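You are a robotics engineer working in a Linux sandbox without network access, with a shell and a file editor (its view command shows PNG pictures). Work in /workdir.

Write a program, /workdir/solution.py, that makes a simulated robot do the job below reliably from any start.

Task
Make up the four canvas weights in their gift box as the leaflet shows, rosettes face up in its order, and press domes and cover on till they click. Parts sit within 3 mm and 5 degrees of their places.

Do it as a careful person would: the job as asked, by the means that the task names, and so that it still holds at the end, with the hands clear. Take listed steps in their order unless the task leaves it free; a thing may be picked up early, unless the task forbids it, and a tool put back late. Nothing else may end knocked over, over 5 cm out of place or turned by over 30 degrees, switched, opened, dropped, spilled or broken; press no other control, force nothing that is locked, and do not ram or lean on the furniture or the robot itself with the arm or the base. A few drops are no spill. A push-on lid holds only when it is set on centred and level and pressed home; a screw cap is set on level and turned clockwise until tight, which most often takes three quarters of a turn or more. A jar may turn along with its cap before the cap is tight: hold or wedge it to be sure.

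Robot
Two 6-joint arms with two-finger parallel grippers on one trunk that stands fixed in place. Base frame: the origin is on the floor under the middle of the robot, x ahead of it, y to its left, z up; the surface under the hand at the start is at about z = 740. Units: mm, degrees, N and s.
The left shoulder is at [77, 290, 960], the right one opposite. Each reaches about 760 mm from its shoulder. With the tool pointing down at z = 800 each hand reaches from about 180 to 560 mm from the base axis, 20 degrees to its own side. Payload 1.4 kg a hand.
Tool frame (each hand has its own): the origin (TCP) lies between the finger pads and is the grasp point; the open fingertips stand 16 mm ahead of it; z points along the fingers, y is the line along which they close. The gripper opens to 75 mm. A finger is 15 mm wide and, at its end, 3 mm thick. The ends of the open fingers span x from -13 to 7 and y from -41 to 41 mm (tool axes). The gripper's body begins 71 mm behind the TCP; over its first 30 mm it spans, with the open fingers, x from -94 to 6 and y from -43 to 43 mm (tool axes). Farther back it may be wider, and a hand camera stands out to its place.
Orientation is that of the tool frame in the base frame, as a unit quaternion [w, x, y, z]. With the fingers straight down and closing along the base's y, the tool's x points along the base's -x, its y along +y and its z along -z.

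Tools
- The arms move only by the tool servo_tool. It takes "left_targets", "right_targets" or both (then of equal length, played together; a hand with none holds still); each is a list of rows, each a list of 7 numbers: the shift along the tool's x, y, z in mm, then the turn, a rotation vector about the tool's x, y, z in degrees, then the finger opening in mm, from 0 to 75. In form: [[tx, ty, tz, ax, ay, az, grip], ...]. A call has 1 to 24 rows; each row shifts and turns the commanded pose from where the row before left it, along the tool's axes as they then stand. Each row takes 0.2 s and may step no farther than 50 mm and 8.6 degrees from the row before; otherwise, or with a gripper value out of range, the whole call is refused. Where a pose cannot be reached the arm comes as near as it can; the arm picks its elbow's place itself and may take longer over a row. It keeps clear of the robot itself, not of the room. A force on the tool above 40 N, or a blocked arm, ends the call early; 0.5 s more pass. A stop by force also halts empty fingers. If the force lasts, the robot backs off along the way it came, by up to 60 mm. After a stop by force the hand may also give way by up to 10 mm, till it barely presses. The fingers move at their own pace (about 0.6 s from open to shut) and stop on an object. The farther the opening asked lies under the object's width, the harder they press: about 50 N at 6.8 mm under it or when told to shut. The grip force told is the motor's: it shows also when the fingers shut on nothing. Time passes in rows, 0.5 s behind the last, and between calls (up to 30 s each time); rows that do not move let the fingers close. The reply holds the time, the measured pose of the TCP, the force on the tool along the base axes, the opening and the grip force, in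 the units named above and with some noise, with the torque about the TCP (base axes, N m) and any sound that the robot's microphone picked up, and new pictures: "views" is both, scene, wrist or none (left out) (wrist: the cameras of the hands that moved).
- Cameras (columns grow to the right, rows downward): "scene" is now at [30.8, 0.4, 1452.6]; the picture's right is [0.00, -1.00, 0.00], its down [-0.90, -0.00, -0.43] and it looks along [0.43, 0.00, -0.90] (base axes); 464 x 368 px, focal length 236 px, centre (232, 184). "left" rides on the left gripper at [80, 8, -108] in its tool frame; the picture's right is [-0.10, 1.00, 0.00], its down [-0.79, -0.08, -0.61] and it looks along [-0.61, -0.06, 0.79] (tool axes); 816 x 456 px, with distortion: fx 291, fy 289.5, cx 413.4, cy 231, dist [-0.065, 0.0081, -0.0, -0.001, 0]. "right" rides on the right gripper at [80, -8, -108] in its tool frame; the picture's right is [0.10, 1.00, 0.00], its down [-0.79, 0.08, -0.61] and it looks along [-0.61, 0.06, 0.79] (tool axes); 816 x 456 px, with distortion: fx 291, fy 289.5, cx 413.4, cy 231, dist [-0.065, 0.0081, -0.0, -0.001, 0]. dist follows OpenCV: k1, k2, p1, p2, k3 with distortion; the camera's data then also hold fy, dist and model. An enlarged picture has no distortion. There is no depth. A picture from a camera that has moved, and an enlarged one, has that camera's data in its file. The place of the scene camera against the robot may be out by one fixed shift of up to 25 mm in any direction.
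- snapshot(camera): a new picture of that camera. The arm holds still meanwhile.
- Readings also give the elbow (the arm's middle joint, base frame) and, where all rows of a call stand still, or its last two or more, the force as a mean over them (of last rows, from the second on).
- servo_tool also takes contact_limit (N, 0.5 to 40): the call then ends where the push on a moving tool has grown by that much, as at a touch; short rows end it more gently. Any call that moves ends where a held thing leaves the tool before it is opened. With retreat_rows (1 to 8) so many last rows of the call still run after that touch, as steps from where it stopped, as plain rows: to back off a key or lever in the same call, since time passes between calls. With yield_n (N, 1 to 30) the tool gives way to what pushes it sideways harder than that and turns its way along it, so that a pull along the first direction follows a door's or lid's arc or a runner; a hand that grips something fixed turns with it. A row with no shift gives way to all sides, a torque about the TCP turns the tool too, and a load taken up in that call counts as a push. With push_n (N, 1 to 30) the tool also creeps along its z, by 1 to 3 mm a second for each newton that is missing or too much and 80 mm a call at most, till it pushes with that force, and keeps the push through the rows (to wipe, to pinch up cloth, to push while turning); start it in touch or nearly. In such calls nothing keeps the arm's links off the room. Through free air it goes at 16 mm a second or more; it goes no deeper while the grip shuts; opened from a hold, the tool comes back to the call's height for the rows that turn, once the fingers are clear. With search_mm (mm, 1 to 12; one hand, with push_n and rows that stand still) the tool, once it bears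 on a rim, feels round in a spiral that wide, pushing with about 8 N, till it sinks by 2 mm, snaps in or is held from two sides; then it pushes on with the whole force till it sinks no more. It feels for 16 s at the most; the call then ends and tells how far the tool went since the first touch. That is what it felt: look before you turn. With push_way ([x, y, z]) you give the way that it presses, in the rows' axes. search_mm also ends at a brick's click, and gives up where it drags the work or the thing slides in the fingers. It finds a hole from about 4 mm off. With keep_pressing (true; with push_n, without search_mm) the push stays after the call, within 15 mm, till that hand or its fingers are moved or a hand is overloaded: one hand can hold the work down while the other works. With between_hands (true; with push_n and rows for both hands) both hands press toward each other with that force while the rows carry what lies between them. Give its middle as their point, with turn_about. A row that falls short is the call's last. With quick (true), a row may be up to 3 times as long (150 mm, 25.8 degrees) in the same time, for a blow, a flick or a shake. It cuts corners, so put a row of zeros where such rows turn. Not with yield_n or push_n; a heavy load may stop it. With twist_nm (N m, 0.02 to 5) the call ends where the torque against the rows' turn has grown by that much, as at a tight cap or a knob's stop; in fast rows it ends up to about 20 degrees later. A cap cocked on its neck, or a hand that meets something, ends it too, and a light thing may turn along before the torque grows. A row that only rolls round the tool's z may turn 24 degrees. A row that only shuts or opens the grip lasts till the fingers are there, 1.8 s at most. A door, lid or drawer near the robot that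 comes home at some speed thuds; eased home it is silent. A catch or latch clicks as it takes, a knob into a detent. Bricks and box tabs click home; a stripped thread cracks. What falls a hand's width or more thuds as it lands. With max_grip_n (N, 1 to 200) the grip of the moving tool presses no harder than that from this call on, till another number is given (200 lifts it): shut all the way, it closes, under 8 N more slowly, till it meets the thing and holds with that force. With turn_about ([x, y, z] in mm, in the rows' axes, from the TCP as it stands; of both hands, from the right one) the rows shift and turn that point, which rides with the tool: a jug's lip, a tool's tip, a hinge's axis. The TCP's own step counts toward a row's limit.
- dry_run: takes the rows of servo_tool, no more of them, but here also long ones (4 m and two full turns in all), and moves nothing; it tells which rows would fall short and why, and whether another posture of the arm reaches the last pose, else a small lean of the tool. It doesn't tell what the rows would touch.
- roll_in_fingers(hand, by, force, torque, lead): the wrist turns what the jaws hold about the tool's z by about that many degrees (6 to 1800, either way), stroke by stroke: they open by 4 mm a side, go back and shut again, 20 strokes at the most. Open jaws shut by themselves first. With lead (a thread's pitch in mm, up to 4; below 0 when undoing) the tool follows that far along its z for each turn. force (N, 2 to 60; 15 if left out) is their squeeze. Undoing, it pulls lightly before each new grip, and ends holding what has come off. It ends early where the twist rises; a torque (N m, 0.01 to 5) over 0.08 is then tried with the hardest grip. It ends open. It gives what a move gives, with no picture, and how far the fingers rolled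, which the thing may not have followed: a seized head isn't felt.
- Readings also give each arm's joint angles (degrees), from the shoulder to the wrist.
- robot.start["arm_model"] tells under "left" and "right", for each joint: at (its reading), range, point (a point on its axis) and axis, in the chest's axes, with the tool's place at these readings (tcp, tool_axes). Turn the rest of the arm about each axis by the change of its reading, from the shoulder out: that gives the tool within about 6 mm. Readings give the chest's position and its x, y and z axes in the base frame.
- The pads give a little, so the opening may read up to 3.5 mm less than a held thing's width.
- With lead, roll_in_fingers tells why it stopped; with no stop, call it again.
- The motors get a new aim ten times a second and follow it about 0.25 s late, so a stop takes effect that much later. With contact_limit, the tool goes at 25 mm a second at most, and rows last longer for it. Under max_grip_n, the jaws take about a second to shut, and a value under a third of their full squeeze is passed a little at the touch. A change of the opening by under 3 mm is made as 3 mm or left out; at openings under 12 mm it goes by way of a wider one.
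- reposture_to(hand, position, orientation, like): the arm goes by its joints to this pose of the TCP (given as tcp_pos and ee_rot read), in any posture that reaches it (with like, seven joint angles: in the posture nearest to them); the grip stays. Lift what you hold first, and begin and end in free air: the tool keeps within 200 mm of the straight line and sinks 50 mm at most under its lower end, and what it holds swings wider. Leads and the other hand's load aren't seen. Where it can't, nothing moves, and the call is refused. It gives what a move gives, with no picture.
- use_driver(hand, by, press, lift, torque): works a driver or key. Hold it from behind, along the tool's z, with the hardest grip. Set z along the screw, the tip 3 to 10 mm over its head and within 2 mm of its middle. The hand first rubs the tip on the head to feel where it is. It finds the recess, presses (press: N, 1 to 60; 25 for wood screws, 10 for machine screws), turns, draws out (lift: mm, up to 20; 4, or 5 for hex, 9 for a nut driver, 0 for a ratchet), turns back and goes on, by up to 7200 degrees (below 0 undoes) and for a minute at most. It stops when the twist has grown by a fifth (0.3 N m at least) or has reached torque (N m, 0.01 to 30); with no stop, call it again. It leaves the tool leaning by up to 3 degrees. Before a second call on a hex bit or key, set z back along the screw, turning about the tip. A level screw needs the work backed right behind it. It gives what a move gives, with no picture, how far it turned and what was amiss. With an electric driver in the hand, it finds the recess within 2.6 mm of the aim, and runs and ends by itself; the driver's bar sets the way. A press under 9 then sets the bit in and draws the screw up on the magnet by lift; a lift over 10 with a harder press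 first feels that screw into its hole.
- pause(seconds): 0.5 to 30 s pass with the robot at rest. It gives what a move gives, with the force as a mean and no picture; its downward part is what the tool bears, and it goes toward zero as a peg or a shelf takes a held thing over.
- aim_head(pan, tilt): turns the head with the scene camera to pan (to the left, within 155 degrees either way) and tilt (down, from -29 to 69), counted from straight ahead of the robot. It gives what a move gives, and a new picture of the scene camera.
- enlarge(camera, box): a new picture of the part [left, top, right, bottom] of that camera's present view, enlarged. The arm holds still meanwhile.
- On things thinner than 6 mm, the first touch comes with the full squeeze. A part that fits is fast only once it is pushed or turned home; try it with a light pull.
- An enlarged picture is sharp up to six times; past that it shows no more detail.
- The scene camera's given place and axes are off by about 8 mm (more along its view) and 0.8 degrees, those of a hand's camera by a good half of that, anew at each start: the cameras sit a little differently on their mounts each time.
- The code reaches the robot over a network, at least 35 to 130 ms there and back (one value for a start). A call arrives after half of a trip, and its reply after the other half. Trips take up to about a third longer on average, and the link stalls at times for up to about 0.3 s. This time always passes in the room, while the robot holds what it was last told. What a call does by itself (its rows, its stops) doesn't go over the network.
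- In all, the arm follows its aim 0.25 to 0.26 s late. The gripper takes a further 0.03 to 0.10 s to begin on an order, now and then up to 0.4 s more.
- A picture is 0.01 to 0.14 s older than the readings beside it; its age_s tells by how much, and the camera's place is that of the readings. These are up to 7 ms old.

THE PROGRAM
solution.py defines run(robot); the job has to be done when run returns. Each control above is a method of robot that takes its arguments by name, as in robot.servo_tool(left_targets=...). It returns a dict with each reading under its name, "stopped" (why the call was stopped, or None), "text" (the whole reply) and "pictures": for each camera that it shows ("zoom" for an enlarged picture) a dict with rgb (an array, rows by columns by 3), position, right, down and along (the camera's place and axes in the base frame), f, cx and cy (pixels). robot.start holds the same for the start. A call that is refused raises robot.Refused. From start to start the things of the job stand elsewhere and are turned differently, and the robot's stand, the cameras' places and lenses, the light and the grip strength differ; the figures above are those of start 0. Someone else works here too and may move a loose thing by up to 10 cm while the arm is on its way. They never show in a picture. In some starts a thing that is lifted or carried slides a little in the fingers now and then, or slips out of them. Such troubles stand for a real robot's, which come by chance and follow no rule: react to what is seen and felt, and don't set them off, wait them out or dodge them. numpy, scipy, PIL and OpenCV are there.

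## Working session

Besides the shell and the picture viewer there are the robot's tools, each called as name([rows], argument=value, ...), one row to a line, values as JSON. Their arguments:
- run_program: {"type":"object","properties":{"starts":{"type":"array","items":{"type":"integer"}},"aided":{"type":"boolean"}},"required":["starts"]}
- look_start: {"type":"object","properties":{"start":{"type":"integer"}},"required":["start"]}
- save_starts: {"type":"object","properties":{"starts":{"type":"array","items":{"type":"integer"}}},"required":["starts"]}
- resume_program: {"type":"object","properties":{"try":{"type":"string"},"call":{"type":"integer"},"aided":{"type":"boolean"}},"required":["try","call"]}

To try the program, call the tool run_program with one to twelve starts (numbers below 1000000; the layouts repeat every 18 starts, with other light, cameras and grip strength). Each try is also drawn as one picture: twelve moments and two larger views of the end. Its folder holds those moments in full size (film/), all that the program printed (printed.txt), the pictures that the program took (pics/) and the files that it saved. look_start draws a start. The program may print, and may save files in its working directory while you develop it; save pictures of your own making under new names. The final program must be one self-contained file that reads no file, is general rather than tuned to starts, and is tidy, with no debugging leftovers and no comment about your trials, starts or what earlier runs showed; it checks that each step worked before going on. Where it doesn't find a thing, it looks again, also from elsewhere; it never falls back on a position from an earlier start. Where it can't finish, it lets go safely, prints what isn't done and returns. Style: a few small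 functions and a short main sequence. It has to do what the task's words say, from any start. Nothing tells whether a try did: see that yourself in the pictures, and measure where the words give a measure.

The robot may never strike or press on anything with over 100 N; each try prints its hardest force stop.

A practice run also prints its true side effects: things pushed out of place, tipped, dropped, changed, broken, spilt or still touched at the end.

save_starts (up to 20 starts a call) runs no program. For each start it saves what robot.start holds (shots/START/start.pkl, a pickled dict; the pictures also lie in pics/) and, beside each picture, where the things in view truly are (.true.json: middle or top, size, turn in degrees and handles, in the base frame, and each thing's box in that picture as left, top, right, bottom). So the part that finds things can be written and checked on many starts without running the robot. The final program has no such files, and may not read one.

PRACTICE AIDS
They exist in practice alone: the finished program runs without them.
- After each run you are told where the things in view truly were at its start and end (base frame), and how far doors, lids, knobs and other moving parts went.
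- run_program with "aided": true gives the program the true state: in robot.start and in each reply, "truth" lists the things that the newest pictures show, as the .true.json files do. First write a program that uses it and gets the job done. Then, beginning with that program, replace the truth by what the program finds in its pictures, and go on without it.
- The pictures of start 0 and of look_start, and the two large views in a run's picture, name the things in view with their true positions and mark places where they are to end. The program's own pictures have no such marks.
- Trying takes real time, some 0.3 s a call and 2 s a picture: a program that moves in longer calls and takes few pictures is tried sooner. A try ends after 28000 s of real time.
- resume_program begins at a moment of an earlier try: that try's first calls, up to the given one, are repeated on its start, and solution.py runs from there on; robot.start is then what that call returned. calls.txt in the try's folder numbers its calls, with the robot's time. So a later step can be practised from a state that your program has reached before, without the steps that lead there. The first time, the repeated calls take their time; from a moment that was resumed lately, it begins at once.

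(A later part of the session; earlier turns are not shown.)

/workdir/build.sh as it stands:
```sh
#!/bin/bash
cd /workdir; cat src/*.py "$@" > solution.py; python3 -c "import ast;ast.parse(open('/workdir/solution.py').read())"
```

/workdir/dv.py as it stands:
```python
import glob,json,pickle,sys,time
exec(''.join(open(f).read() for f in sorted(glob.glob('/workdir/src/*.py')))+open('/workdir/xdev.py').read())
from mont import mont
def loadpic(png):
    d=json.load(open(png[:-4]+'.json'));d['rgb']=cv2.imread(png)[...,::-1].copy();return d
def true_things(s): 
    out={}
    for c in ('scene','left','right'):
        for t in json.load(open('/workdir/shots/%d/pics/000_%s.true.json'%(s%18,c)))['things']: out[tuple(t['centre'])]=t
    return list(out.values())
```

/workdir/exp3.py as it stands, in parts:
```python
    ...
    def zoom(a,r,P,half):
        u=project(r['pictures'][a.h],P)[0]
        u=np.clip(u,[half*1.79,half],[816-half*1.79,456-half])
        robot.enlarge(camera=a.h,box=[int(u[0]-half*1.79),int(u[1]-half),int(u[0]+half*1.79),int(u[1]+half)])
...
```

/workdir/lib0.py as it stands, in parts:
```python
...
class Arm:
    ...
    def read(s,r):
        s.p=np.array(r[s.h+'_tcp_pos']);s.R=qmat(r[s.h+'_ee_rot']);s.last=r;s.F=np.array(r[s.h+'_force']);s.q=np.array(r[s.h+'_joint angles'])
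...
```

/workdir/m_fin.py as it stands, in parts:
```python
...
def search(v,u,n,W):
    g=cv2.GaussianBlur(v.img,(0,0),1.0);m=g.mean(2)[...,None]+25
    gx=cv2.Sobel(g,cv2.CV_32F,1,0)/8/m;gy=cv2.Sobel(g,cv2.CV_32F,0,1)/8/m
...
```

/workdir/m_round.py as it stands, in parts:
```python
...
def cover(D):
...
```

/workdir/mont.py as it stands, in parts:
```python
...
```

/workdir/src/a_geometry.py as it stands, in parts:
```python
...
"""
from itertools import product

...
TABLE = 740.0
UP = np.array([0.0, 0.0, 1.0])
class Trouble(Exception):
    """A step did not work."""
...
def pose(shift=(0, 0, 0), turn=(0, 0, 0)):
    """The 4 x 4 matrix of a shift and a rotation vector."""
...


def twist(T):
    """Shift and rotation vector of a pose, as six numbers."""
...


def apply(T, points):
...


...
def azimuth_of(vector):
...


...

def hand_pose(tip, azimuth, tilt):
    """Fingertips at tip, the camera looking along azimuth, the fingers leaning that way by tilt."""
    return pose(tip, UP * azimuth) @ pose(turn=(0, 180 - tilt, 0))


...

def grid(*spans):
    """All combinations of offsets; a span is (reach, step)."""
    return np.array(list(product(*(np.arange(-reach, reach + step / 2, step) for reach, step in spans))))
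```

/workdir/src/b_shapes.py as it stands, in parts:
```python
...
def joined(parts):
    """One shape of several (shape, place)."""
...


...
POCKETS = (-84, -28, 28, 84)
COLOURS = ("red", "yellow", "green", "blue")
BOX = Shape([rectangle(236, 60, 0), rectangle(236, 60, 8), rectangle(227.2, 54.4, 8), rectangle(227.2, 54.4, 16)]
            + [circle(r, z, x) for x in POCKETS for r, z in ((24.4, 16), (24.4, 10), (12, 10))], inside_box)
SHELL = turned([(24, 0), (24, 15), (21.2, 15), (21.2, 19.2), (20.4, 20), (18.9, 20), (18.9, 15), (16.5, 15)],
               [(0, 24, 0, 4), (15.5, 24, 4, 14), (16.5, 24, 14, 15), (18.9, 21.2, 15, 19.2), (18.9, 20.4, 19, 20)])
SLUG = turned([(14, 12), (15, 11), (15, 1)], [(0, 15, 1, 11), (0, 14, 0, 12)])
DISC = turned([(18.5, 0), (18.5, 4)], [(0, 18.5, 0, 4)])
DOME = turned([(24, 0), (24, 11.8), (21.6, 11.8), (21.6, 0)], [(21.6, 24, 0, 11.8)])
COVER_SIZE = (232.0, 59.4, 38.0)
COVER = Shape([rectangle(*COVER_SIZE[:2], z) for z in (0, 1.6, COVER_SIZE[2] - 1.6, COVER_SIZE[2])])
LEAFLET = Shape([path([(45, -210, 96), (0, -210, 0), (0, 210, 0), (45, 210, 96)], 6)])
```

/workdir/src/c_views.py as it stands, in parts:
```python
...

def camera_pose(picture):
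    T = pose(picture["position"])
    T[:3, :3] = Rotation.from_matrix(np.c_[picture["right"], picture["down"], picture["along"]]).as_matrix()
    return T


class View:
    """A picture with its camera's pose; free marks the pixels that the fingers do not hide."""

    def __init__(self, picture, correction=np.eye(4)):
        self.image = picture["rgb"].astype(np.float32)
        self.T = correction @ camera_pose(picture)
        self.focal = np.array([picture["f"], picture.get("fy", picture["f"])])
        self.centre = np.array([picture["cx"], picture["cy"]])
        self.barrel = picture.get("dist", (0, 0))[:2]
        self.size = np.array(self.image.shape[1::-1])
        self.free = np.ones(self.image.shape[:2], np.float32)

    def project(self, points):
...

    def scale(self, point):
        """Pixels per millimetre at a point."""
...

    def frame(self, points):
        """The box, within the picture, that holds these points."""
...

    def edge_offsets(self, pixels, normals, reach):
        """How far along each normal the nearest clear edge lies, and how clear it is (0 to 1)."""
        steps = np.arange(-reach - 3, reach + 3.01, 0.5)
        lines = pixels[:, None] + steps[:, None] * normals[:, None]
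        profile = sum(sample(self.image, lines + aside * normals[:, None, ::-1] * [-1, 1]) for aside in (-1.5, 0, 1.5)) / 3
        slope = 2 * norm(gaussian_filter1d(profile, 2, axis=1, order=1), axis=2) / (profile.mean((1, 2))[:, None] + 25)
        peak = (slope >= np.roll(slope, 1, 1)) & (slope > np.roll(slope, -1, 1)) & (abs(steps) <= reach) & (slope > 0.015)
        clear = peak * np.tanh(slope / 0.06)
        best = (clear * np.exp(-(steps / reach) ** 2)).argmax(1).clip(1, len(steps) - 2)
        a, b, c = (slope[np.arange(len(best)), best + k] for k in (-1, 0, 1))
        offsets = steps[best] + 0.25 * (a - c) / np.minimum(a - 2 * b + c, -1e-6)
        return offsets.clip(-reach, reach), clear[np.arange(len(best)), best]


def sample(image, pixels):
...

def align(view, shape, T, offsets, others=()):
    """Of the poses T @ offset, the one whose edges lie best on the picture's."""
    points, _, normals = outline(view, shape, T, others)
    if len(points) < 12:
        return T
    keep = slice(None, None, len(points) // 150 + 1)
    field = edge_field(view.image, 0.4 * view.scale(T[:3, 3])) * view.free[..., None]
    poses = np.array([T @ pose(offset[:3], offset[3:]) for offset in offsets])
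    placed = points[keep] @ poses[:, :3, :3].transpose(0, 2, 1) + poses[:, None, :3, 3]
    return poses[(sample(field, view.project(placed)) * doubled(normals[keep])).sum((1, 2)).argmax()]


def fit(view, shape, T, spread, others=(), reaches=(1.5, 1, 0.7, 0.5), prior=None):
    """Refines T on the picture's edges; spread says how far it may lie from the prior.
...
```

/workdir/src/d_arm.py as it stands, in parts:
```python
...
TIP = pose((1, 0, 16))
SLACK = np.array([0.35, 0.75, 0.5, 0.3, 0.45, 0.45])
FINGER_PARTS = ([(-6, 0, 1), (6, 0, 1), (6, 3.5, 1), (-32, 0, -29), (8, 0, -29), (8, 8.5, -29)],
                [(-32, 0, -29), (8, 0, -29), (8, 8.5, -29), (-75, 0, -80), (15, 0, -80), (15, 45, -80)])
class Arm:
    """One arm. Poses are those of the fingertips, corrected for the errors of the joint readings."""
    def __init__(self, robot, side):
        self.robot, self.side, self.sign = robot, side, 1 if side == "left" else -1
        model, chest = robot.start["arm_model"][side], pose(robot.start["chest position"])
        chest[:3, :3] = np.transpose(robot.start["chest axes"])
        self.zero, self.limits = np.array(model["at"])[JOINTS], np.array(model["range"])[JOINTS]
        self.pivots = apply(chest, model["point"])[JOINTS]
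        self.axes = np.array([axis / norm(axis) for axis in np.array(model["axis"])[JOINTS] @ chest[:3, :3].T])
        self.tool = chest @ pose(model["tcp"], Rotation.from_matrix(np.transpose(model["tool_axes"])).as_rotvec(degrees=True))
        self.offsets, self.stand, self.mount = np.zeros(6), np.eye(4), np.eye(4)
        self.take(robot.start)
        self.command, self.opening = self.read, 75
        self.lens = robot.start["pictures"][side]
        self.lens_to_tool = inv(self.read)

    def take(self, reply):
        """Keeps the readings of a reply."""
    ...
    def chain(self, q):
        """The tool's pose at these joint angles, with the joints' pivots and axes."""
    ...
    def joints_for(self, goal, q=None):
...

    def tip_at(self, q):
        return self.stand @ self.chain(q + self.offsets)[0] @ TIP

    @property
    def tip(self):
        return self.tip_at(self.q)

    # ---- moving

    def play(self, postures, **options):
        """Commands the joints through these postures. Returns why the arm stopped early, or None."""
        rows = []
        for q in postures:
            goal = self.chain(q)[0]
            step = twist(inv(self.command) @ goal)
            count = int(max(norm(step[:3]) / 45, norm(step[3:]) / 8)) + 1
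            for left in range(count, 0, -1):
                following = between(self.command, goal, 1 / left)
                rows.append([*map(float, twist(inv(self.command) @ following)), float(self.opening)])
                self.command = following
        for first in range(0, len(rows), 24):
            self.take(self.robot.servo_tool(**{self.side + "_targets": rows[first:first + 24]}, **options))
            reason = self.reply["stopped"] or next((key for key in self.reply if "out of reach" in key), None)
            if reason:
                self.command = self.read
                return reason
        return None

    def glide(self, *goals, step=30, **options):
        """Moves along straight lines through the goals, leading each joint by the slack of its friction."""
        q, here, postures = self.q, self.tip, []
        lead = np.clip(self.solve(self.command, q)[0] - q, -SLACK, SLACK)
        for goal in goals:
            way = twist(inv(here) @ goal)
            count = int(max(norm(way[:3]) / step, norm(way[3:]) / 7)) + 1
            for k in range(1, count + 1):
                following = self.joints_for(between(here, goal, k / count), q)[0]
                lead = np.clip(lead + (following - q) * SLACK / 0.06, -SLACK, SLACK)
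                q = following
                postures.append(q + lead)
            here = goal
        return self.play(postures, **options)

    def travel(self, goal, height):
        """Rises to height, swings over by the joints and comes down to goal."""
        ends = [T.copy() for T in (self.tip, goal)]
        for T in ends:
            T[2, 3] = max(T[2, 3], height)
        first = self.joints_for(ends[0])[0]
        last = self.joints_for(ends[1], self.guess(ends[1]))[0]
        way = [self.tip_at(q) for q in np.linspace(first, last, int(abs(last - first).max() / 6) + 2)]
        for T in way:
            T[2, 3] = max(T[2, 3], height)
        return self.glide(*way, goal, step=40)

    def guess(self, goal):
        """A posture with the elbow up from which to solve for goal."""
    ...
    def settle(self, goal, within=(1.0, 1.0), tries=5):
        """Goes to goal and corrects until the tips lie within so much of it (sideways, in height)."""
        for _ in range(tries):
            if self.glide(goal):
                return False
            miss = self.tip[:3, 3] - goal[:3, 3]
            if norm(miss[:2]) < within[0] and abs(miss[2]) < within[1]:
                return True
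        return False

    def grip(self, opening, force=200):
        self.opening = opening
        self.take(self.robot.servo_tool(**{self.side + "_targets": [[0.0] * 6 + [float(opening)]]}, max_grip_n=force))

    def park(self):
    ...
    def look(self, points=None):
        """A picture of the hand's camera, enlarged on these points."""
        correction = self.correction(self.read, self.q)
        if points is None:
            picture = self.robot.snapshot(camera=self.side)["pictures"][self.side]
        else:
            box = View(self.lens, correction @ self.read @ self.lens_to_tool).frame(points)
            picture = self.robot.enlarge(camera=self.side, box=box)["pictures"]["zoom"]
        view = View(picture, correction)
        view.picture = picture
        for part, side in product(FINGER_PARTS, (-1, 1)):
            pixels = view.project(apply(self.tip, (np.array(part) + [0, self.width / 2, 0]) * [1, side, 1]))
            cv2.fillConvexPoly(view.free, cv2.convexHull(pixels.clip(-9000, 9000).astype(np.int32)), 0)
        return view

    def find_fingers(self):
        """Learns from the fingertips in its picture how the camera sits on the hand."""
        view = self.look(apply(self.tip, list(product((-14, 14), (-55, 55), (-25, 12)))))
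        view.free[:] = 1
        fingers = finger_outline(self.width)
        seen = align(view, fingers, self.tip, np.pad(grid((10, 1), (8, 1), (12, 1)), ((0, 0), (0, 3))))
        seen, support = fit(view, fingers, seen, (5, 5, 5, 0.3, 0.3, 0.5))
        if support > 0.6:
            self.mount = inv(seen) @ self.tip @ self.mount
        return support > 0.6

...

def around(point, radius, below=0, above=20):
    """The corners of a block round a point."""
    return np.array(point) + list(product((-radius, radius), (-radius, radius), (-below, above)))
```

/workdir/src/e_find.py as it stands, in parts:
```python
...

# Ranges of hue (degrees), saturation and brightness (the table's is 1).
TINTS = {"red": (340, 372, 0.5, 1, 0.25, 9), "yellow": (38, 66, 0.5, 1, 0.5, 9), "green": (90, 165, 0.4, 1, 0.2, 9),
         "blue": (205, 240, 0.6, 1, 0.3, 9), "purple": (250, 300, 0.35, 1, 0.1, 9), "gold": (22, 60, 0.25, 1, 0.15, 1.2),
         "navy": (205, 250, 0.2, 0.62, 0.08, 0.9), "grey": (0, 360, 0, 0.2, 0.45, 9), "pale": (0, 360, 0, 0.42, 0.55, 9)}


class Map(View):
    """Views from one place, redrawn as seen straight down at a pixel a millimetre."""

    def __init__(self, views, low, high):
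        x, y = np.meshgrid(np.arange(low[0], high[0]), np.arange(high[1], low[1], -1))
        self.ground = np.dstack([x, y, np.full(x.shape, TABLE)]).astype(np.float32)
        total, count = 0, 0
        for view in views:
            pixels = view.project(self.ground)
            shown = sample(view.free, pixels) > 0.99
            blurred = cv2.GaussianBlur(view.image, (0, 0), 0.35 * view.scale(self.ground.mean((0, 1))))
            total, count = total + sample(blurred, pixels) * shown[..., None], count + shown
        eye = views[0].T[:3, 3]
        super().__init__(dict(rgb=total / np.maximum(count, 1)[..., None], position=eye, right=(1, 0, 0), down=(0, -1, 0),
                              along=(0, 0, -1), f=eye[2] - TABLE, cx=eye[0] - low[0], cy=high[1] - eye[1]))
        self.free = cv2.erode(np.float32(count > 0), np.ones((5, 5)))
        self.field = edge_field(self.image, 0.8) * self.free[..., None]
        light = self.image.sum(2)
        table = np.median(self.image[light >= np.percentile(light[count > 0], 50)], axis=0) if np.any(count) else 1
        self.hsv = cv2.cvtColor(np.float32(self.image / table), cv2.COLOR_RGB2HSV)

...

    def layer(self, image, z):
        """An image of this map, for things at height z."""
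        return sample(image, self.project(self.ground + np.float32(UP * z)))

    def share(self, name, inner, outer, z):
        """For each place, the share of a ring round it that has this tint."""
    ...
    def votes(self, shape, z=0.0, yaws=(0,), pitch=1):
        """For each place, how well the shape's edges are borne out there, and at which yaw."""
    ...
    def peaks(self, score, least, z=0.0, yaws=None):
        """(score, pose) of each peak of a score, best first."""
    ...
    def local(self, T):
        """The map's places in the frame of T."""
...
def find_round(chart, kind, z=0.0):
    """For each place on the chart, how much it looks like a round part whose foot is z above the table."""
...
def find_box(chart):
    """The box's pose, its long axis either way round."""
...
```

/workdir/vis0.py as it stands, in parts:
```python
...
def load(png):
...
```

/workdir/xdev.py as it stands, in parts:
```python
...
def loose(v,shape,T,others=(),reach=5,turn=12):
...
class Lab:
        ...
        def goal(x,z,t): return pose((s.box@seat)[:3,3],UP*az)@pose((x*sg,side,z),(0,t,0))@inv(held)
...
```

View /workdir/tmp/a.png

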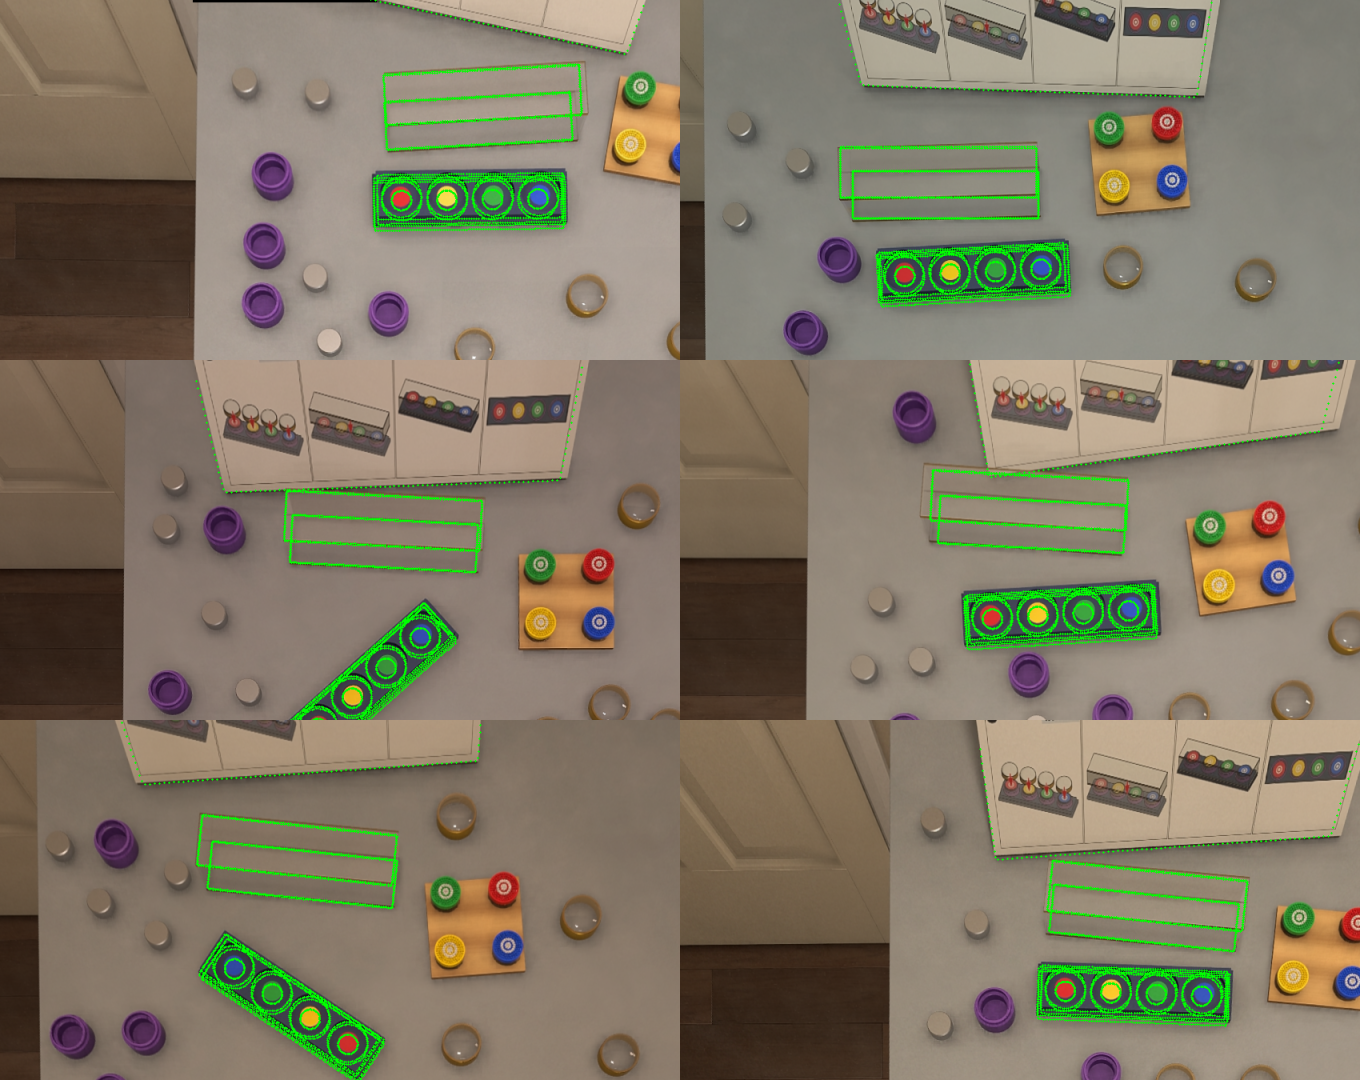

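```bash
cd /workdir
cat > m_reach.py <<'EOF'
from dv import *
class R: start=pickle.load(open('shots/15/start.pkl','rb'))
a=Arm(R,'left')
for lim in (45,30,15):
  print('elbow',lim)
  for tilt in (-30,-15,0,15,25,35):
    o=[]
    for roll in (0,30,60,90,112):
        lo,hi=300,700
        for _ in range(8):
            m=(lo+hi)/2;T=hand_pose((60+m,300,748),roll,tilt);q,e=a.joints_for(T,a.guess(T))
            if e<.3 and q[2]>lim and (q>a.limits[:,0]+3).all() and (q<a.limits[:,1]-3).all(): lo=m
            else: hi=m
        o.append(int(lo))
    print('  tilt',tilt,o)
EOF
python3 m_reach.py
cat > exp13.py <<'EOF'
def run(robot):
    a=Arm(robot,'left');Arm(robot,'right').park();a.travel(hand_pose((360,300,820),0,0),820);first=True
    for z in (745,810):
      for tilt in (15,0,-15):
        o=[]
        for roll in (0,30,60,90,-60):
            rows=[];c=a.command;rs=[300,260]+list(range(240,119,-10))
            for r in rs:
                T=hand_pose((60+r,300,z),roll,tilt)@inv(TIP);rows.append([*map(float,twist(inv(c)@T)),75.]);c=T
            r=robot.dry_run(left_targets=rows)
            if first: print(r['text'][:700],list(r));first=False
            import re
            m=re.search(r'rows? (\d+)',r['text']);o.append(rs[int(m.group(1))-1] if m else 0)
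        print(z,tilt,o)
EOF
./build.sh xdev.py exp13.py
```

```text
elbow 45
  tilt -30 [339, 359, 410, 489, 557]
  tilt -15 [406, 417, 451, 504, 546]
  tilt 0 [468, 475, 490, 512, 529]
  tilt 15 [537, 534, 525, 514, 504]
  tilt 25 [582, 573, 546, 510, 300]
  tilt 35 [625, 610, 565, 503, 300]
elbow 30
  tilt -30 [339, 359, 420, 503, 571]
  tilt -15 [418, 431, 465, 518, 560]
  tilt 0 [482, 489, 504, 526, 543]
  tilt 15 [550, 548, 539, 528, 518]
  tilt 25 [595, 587, 560, 525, 300]
  tilt 35 [639, 625, 579, 517, 300]
elbow 15
  tilt -30 [339, 359, 420, 507, 578]
  tilt -15 [418, 432, 470, 523, 567]
  tilt 0 [489, 493, 509, 531, 548]
  tilt 15 [556, 553, 545, 532, 523]
  tilt 25 [601, 592, 565, 529, 300]
  tilt 35 [645, 629, 584, 523, 300]
```

run_program(starts=[15])

```text
start 15: the program ran to its end; ended at 12 s after 32 calls; force stops 0; side effects: none; picture: runs/018_start15/film.png
truly, at the start (base frame, mm): gift box base middle [415.0, 11.0, 748.0], turned -92.0 degrees; weight shell middle [260.0, 212.0, 750.0], turned 125.0 degrees; steel slug middle [593.0, 257.0, 746.0], turned -149.0 degrees; rosette disc middle [565.0, -161.0, 757.0], turned -87.0 degrees; weight shell middle [322.0, 121.0, 750.0], turned -41.0 degrees; steel slug middle [277.0, 41.0, 746.0], turned -21.0 degrees; rosette disc middle [492.0, -95.0, 757.0], turned -87.0 degrees; weight shell middle [283.0, -28.0, 750.0], turned 59.0 degrees; steel slug middle [403.0, 191.0, 746.0], turned -62.0 degrees; rosette disc middle [562.0, -92.0, 757.0], turned -87.0 degrees; weight shell middle [422.0, 270.0, 750.0], turned -89.0 degrees; steel slug middle [286.0, 310.0, 746.0], turned -24.0 degrees; rosette disc middle [495.0, -165.0, 757.0], turned -87.0 degrees; gold-rimmed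 dome middle [456.0, -326.0, 749.0], turned -40.0 degrees; gold-rimmed dome middle [243.0, -271.0, 749.0], turned -101.0 degrees; gold-rimmed dome middle [370.0, -180.0, 749.0], turned -18.0 degrees
truly, at the end (base frame, mm): gift box base middle [415.0, 11.0, 748.0], turned -92.0 degrees; weight shell middle [260.0, 212.0, 750.0], turned 125.0 degrees; steel slug middle [593.0, 257.0, 746.0], turned -149.0 degrees; rosette disc middle [565.0, -161.0, 757.0], turned -87.0 degrees; weight shell middle [322.0, 121.0, 750.0], turned -41.0 degrees; steel slug middle [277.0, 41.0, 746.0], turned -21.0 degrees; rosette disc middle [492.0, -95.0, 757.0], turned -87.0 degrees; weight shell middle [283.0, -28.0, 750.0], turned 59.0 degrees; steel slug middle [403.0, 191.0, 746.0], turned -62.0 degrees; rosette disc middle [562.0, -92.0, 757.0], turned -87.0 degrees; weight shell middle [422.0, 270.0, 750.0], turned -89.0 degrees; steel slug middle [286.0, 310.0, 746.0], turned -24.0 degrees; rosette disc middle [495.0, -165.0, 757.0], turned -87.0 degrees; gold-rimmed dome middle [456.0, -326.0, 749.0], turned -40.0 degrees; gold-rimmed dome middle [243.0, -271.0, 749.0], turned -101.0 degrees; gold-rimmed dome middle [370.0, -180.0, 749.0], turned -18.0 degrees
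left hand would fall short: row 4, 5, 6, 7, 8, 9, 10, 11, 12, 13, 14, 15 (row 4: the arm would meet the robot's body; short by 9.0 mm and 0.0 degrees; no clear posture reaches the last pose from here; it does with the tool turned by [0.0, 30.0, 0.0] degrees about the base axes) ['stopped', 'text', 'left hand would fall short', 'pictures']
745 15 [230, 220, 180, 160, 160]
745 0 [140, 130, 150, 160, 150]
745 -15 [0, 120, 140, 160, 150]
810 15 [180, 140, 150, 150, 150]
810 0 [160, 140, 150, 150, 150]
810 -15 [120, 120, 140, 160, 140]
```

```bash
cd /workdir
python3 - <<'EOF'
s=open('src/c_views.py').read()
s=s.replace('''def camera_pose(picture):''','''# Ranges of hue (degrees), saturation and brightness (the table's is 1).
TINTS = {"red": (340, 372, 0.5, 1, 0.15, 9), "yellow": (38, 66, 0.5, 1, 0.3, 9), "green": (90, 165, 0.4, 1, 0.12, 9),
         "blue": (205, 240, 0.6, 1, 0.2, 9), "purple": (250, 305, 0.35, 1, 0.04, 9), "gold": (22, 60, 0.25, 1, 0.15, 1.2),
         "navy": (205, 250, 0.2, 0.62, 0.08, 0.9), "grey": (0, 360, 0, 0.2, 0.3, 9), "pale": (0, 360, 0, 0.42, 0.4, 9)}


def camera_pose(picture):''')
s=s.replace('''    def __init__(self, picture, correction=np.eye(4)):
        self.image = picture["rgb"].astype(np.float32)
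''','''    def __init__(self, picture, correction=np.eye(4), white=None):
        self.image, self.white = picture["rgb"].astype(np.float32), white
''')
s=s.replace('''    def edge_offsets(self''','''    def table_colour(self):
        colours = self.image[self.free > 0]
        return np.median(colours[colours.sum(1) >= np.median(colours.sum(1))], axis=0)

    def tint(self, name):
        """Marks the pixels of this tint."""
        first, last, dull, rich, dark, bright = TINTS[name]
        white = self.table_colour() if self.white is None else self.white
        hue, saturation, value = cv2.split(cv2.cvtColor(np.float32(self.image / white), cv2.COLOR_RGB2HSV))
        return self.free * (((hue - first) % 360 <= last - first) & (saturation >= dull) & (saturation <= rich)
                            & (value >= dark) & (value <= bright))

    def tinted(self, name, points):
        """The share of these points that show this tint."""
        pixels = self.project(points)[None]
        return sample(self.tint(name), pixels).sum() / max(sample(self.free, pixels).sum(), 0.4 * len(points))

    def edge_offsets(self''')
s=s.replace('''def align(view, shape, T, offsets, others=()):
    """Of the poses T @ offset, the one whose edges lie best on the picture's."""''','''def align(view, shape, poses, others=(), step=1.0):
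    """Of these poses, which lie step apart, the one whose edges lie best on the picture's."""
    T = poses[len(poses) // 2]''')
s=s.replace('''0.4 * view.scale(T[:3, 3])) * view.free[..., None]
    poses = np.array([T @ pose(offset[:3], offset[3:]) for offset in offsets])
''','''0.4 * step * view.scale(T[:3, 3])) * view.free[..., None]
''')
open('src/c_views.py','w').write(s)

s=open('src/a_geometry.py').read()
s=s[:s.index('def grid(')]+'''def variations(reach, step):
    """Poses on a grid round the identity; reach and step are each a shift and a rotation vector."""
    spans = [np.arange(-round(r / s), round(r / s) + 1) * s for r, s in zip(reach, np.broadcast_to(step, 6))]
    shifts = np.array(list(product(*spans[:3])))
    poses = np.array([pose(turn=turn) for turn in product(*spans[3:])])[:, None].repeat(len(shifts), 1)
    poses[:, :, :3, 3] = shifts
    return poses.reshape(-1, 4, 4)

'''
s=s.replace('''def hand_pose(tip, azimuth, tilt):
    """Fingertips at tip, the camera looking along azimuth, the fingers leaning that way by tilt."""
    return pose(tip, UP * azimuth) @ pose(turn=(0, 180 - tilt, 0))''','''def hand_pose(tip, azimuth, tilt, side=0):
    """Fingertips at tip, the camera looking along azimuth, the fingers leaning that way by tilt and to its left by side."""
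    return pose(tip, UP * azimuth) @ pose(turn=(side, 0, 0)) @ pose(turn=(0, 180 - tilt, 0))


def raised(T, by):
    return pose(UP * by) @ T''')
open('src/a_geometry.py','w').write(s)

s=open('src/e_find.py').read()
s=s[:s.index('# Ranges of hue')]+s[s.index('class Map'):]
a=s.index('        light = self.image.sum(2)');b=s.index('    def layer(')
s=s[:a]+'        self.white = self.table_colour() if views[0].white is None else views[0].white\n\n'+s[b:]
open('src/e_find.py','w').write(s)

s=open('src/d_arm.py').read()
s=s.replace("align(view, fingers, self.tip, np.pad(grid((10, 1), (8, 1), (12, 1)), ((0, 0), (0, 3))))","align(view, fingers, self.tip @ variations((12, 9, 14, 0, 0, 0), 1))")
s=s.replace('''        view = View(picture, correction)
        view.picture = picture
''','''        view = View(picture, correction, self.white)
''')
s=s.replace('''        self.lens = robot.start["pictures"][side]
''','''        self.lens, self.white, self.sounds = robot.start["pictures"][side], None, []
''').replace('''        self.take(robot.start)
        self.command''','''        self.take(robot.start)
        self.command''')
s=s.replace('''                self.command = self.read
                return reason
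        return None
''','''                self.command = self.read
                raise Trouble(f"the {self.side} arm stopped: {reason}")
''').replace('''"""Commands the joints through these postures. Returns why the arm stopped early, or None."""''','''"""Commands the joints through these postures."""''')
s=s.replace("        return self.play(postures, **options)","        self.play(postures, **options)").replace("        return self.glide(*way, goal, step=40)","        self.glide(*way, goal, step=40)")
s=s.replace('''            if self.glide(goal):
                return False
''','''            self.glide(goal)
''')
s=s.replace('''    def grip(self''','''    def lean_on(self, goal, forces):
        """Commands the soft joints beyond goal so that the tips push straight down with each of these forces in turn."""
        q = self.joints_for(goal)[0]
        T, pivots, axes = self.chain(q)
        levers = np.cross(axes, (T @ TIP)[:3, 3] - pivots) @ -UP / 1000
        self.play([q + GIVE * levers * force + SLACK * np.clip(levers * force * 5, -1, 1) for force in forces])

    def grip(self''')
s=s.replace('''FINGER_PARTS =''','''GIVE = np.array([0.75, 0.85, 0.75, 3.8, 5.0, 5.0])
FINGER_PARTS =''')
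s=s.replace('''    # ---- moving
''','''    def strain(self, goal):
        """How awkward it is to reach goal: 0 is easy, infinite is out of reach or against the robot itself."""
        shoulder = self.pivots[0, :2]
        radius = norm(goal[:2, 3] - shoulder)
        outward = (goal[:2, 3] - shoulder) / radius
        tilt = np.degrees(np.arcsin(-goal[2, 0])) * -1
        aside = abs(goal[:2, 1] @ outward)
        nearest = 165 + (6 * tilt + 15 * aside if tilt >= 0 else 2 * tilt + 30 * aside)
        if not nearest < radius < 680 or norm(apply(goal, CAMERA)[:2] - shoulder) < 112:
            return np.inf
        q, miss = self.joints_for(goal, self.guess(goal))
        room = min((q - self.limits[:, 0]).min(), (self.limits[:, 1] - q).min())
        if miss > 0.3 or room < 4 or q[2] < 28:
            return np.inf
        return 0.15 * max(0, 60 - q[2]) + 0.3 * max(0, 12 - room) + 0.01 * abs(q[5])

    # ---- moving
''').replace("np.degrees(np.arcsin(-goal[2, 0])) * -1","np.degrees(np.arcsin(-goal[2, 0]))")
s=s.replace('''SLACK =''','''CAMERA = np.array([79.0, 0.0, -124.0])
SLACK =''',1)
s=s.replace('''def around(''','''def hand_points(opening):
    """Points on the outside of a hand, in the frame of its fingertips."""
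    sections = ((0, -5, 5, 3), (-8, -12, 6, 4), (-16, -20, 6, 6), (-24, -27, 7, 7), (-32, -34, 7, 10), (-45, -48, 8, 18), (-60, -65, 10, 28))
    fingers = [(x, side * (opening / 2 + y), z) for z, back, front, thick in sections
               for x in np.linspace(back, front, 6) for y in (0, thick) for side in (-1, 1)]
    body = list(product((-96, -45, 12), (-55, 0, 55), (-87, -150, -240)))
    camera = CAMERA + np.array(list(product((-20, 0, 20), (-30, 0, 30), (-20, 20))))
    return np.vstack([fingers, body, camera])


def around(''')
open('src/d_arm.py','w').write(s)
EOF
cat > src/f_table.py <<'EOF'

# ---------------------------------------------------------------- what lies on the table

# grip: height of the fingertips above the foot; seat: height of the foot in the box; rim: how far above
# the seat the foot meets the part below it; least: lowest score that counts as a find.
Kind = namedtuple("Kind", "shape radius height grip seat rim least")
KINDS = {"shell": Kind(SHELL, 24, 20, 7.5, 10, 6, 0.75), "slug": Kind(SLUG, 15, 12, 5.5, 14, 11, 0.25),
         "dome": Kind(DOME, 24, 19, 3.5, 25, 5, 0.35), **{colour: Kind(DISC, 18.5, 6, 0.7, 26, 4, 0.7) for colour in COLOURS}}
STAND = 14.0


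class Part:
    def __init__(self, name, T):
        self.name, self.kind, self.T = name, KINDS[name], T


class Table:
    """Where the box, the cover, the leaflet and the loose parts are, and what is in the box."""

    def __init__(self, robot):
        self.robot = robot
        self.head = View(robot.aim_head(pan=0, tilt=60)["pictures"]["scene"])
        self.correction = np.eye(4)
        self.box = self.cover = self.leaflet = self.chart = None
        self.loose, self.placed = [], []

    def head_chart(self):
        """A chart from enlarged pictures of the head camera."""
        tiles = [np.array([x, y, TABLE]) + list(product((-165, 165), (-150, 150), (0, 20)))
                 for x in (310, 610) for y in (-405, -135, 135, 405)]
        pictures = [self.robot.enlarge(camera="scene", box=self.head.frame(tile))["pictures"]["zoom"] for tile in tiles]
        return Map([View(picture, self.correction) for picture in pictures], (150, -550), (790, 550))

    def assembly(self):
        """The box with all that is in it, as one shape."""
        return joined([(BOX, np.eye(4))] + [(part.kind.shape, part.T) for part in self.placed])

    def find_leaflet(self, chart):
        score, yaws = chart.votes(LEAFLET, 0, np.arange(-30, 31, 2), 2)
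        found = chart.peaks(score * (chart.ground[..., 0] > self.box[0, 3] + 60), 0.3, 0, yaws)
        self.leaflet = found[0][1] if found else None

    def off_leaflet(self, chart):
        if self.leaflet is None:
            return chart.free
        x, y, _ = chart.local(self.leaflet)
        return chart.free * ((x < -5) | (abs(y) > 225 + x / 3))

    def find_cover(self, chart):
        x, y, _ = chart.local(self.box)
        chart.field *= (self.off_leaflet(chart) * ((abs(x) > 125) | (abs(y) > 38)))[..., None]
        score, yaws = chart.votes(COVER, 0, np.arange(0, 180, 3), 2)
        found = chart.peaks(score, 0.33, 0, yaws)
        return found[0][1] if found else None

    def find_parts(self, chart):
        """The loose round parts that the chart shows."""
        x, y, _ = chart.local(self.box)
        vacant = self.off_leaflet(chart) * ((abs(x) > 118) | (abs(y) > 30))
        parts = []
        for name in (*COLOURS, "shell", "dome", "slug"):
            z = STAND if name in COLOURS else 0
            score = find_round(chart, name, z) * vacant
            if name not in COLOURS:
                score *= chart.share("grey", 32, 38, 0) > 0.3
            left = (1 if name in COLOURS else 4) - sum(part.name == name for part in self.placed)
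            for _, T in chart.peaks(score, KINDS[name].least, z)[:left]:
                parts.append(Part(name, T))
                vacant *= np.hypot(*chart.local(T)[:2]) > KINDS[name].radius + 10
        return parts

    def clearance(self, points, without=None):
        """How far these points keep from the things on the table."""
        blocks = [(self.box, (118, 30), 0, 16)]
        blocks += [(self.box @ part.T, (0, 0), part.kind.radius, part.kind.height) for part in self.placed]
        blocks += [(part.T, (0, 0), part.kind.radius, part.kind.height) for part in self.loose if part is not without]
        if self.cover is not None and without != "cover":
            blocks.append((self.cover, np.array(COVER_SIZE[:2]) / 2, 0, COVER_SIZE[2]))
        gaps = []
        for T, half, radius, top in blocks:
            X = apply(inv(T), points)
            gaps.append(np.maximum(norm(np.maximum(abs(X[:, :2]) - half, 0), axis=1) - radius, 2 * (X[:, 2] - top) + 8).min())
        if self.leaflet is not None:
            x, y, z = apply(inv(self.leaflet), points).T
            gaps.append(np.maximum(0.4 * z - x, abs(y) - 225).min() - 5)
        return min(gaps)

    def cost(self, arm, goal, opening, without=None):
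        """How awkward it is for the arm to come down to goal with its fingers so wide."""
        points = apply(goal, hand_points(opening))
        gap = self.clearance(points, without)
        if gap < 3 or points[-18:, 2].min() < TABLE + 15:
            return np.inf
        cost = arm.strain(goal) + 0.5 * max(0, 14 - gap)
        return cost if cost == np.inf or arm.strain(raised(goal, 50)) < np.inf else np.inf

    def best_grip(self, arm, tip, tilt, opening, without=None):
        """(cost, azimuth) of the easiest way to have the fingertips at tip."""
        bearing = azimuth_of(tip - arm.pivots[0])
        return min((self.cost(arm, hand_pose(tip, bearing + roll, tilt), opening, without), bearing + roll)
                   for roll in (-108, -90, -75, -60, -45, -30, -15, 0, 15, 30, 45, 60, 75, 90, 108))

    def plan(self, arms, part, goal):
        """The easiest way to carry a part to the place goal: (cost, arm, tilt, azimuth here, azimuth there)."""
        plans, width = [], 2 * part.kind.radius
        for arm, tilt in product(arms, (0, 10, -12, 20, -24, 28, 35, 41)):
            if any(plan[0] < 0.1 * abs(tilt) for plan in plans):
                continue
            here, start = self.best_grip(arm, part.T[:3, 3] + UP * part.kind.grip, tilt, width + 18, part)
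            if here < np.inf:
                there, end = self.best_grip(arm, goal + UP * (part.kind.grip + 4), tilt, width + 9, part)
                plans.append((here + there + 0.1 * abs(tilt), arm, tilt, start, end))
        return min(plans, key=lambda plan: plan[0], default=(np.inf,))

EOF
sed -i 's/^from itertools import product/from collections import namedtuple\nfrom itertools import product/' src/a_geometry.py
cat > m_plan.py <<'EOF'
from dv import *
class R: start=pickle.load(open('shots/15/start.pkl','rb'))
arms=[Arm(R,'left'),Arm(R,'right')]
for s in map(int,sys.argv[1:]):
    t0=time.time();V=[View(loadpic(f)) for f in sorted(glob.glob('runs/017_start%d/pics/*zoom.png'%s))]
    tb=Table.__new__(Table);tb.placed=[];c=Map(V,(150,-550),(790,550));b=find_box(c);B,sup=fit(c,BOX,b,(10,10,20,.5,.5,2),reaches=(5,4,3,2,2))
    t=[t for t in true_things(s) if 'box' in t['name']][0];tb.box=pose([*t['centre'][:2],TABLE],UP*t['yaw'])
    corr=pose(tb.box[:3,3]-B[:3,3]);V=[View(loadpic(f),corr) for f in sorted(glob.glob('runs/017_start%d/pics/*zoom.png'%s))];c=Map(V,(150,-550),(790,550))
    tb.find_leaflet(c);tb.loose=tb.find_parts(c);tb.cover=tb.find_cover(c);P=np.array([t['centre'][:2] for t in true_things(s)])
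    out='%d corr %s %.2f n%d err %s cover %s |'%(s,corr[:3,3],sup,len(tb.loose),np.sort([norm(P-p.T[:2,3],axis=1).min() for p in tb.loose])[-2:],tb.cover[:2,3])
    for stage in ('shell','slug','disc','dome'):
        for k in range(4):
            name=COLOURS[k] if stage=='disc' else stage;seat=pose((POCKETS[k],0,KINDS[name].seat));g=(tb.box@seat)[:3,3]
            p=min([p for p in tb.loose if p.name==name],key=lambda p:norm(p.T[:3,3]-g));pl=tb.plan(arms,p,g)
            out+=' %s'%('X' if pl[0]==np.inf else '%s%d:%.0f'%(pl[1].side[0],pl[2],pl[0]));tb.loose.remove(p);tb.placed.append(Part(name,seat))
        out+=' |'
    print(out,'%.0fs'%(time.time()-t0))
EOF
python3 -c "
from dv import *
print(hand_pose((0,0,0),0,20)[:3,:3],hand_pose((0,0,0),0,0,20)[:3,2])"; (python3 m_plan.py 19 27 30 32 35 > tmp/p1.txt & python3 m_plan.py 29 18 20 21 22 > tmp/p2.txt; wait); cat tmp/p1.txt tmp/p2.txt
```

```text
[[-0.9  0.   0.3]
 [ 0.   1.   0. ]
 [-0.3  0.  -0.9]] [ 0.   0.3 -0.9]
19 corr [  4.    0.1 -14.7] 0.45 n16 err [  9.  126.6] cover [ 640. -100.] | r28:3 l35:5 r41:6 r28:4 | X X X X | r35:9 r20:6 r35:9 r20:6 | r28:6 r20:5 r0:4 r0:4 | 34s
27 corr [  2.6 -15.3  -6.9] 0.49 n16 err [ 5.  87.7] cover [554. 152.] | l0:1 l0:0 l0:0 l0:1 | X X X X | r35:12 r35:9 r35:10 r20:6 | l0:2 l20:5 l20:5 r20:4 | 25s
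30 corr [ 5.3  6.4 -9.2] 0.95 n16 err [ 3.6 94.9] cover [568.  24.] | l0:0 l0:0 l20:2 l20:2 | X X X X | r0:4 r0:3 r0:4 r0:3 | r0:3 r0:3 r0:3 r20:6 | 27s
32 corr [  3.7  19.4 -25.1] 0.50 n16 err [  7. 105.] cover [580.  84.] | l0:0 l0:1 l0:1 X | X X X X | r28:8 r20:7 r20:6 r0:3 | l0:3 r20:5 r0:4 r20:5 | 28s
35 corr [-22.7   1.5  -5.9] 0.98 n16 err [  3.6 100.2] cover [580. 124.] | l0:0 l0:1 l0:0 l28:3 | X X X X | r0:6 r20:6 r35:9 l35:9 | r10:3 r41:8 r35:7 l35:11 | 28s
29 corr [ -5.7  14.1 -15.4] 0.50 n16 err [  7.6 129.7] cover [536. -62.] | l0:1 r0:1 r0:0 r28:3 | X X X X | r0:4 r0:3 r0:3 r0:2 | l10:3 r0:3 r0:2 r20:5 | 28s
18 corr [ -4.6  -2.7 -12. ] 0.98 n16 err [  3.  130.6] cover [520.  26.] | l0:0 l-12:1 l0:0 l-12:3 | X X X X | r0:5 r0:3 r0:2 r0:2 | l0:2 r0:3 r0:2 r0:2 | 28s
20 corr [ 2.1 -6.3 -3. ] 0.49 n16 err [  6.3 102. ] cover [572. -50.] | l0:1 r0:1 r0:2 r35:4 | X X X X | r20:6 r0:3 r0:3 r0:2 | l0:3 r0:3 r0:3 r0:2 | 28s
21 corr [ 14.   16.4 -11. ] 0.45 n16 err [ 6.  79.8] cover [562.  64.] | l0:0 l0:0 l0:1 l0:1 | X X X X | r35:9 r28:7 r20:6 r0:4 | l0:2 l0:2 r20:4 r0:3 | 24s
22 corr [ -6.5 -11.8 -16.6] 0.47 n16 err [ 11.  106.2] cover [582. 132.] | l0:0 l0:0 l20:3 l0:1 | X X X X | X l28:8 r35:9 r28:7 | l0:3 l35:7 r35:7 r28:6 | 26s
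```

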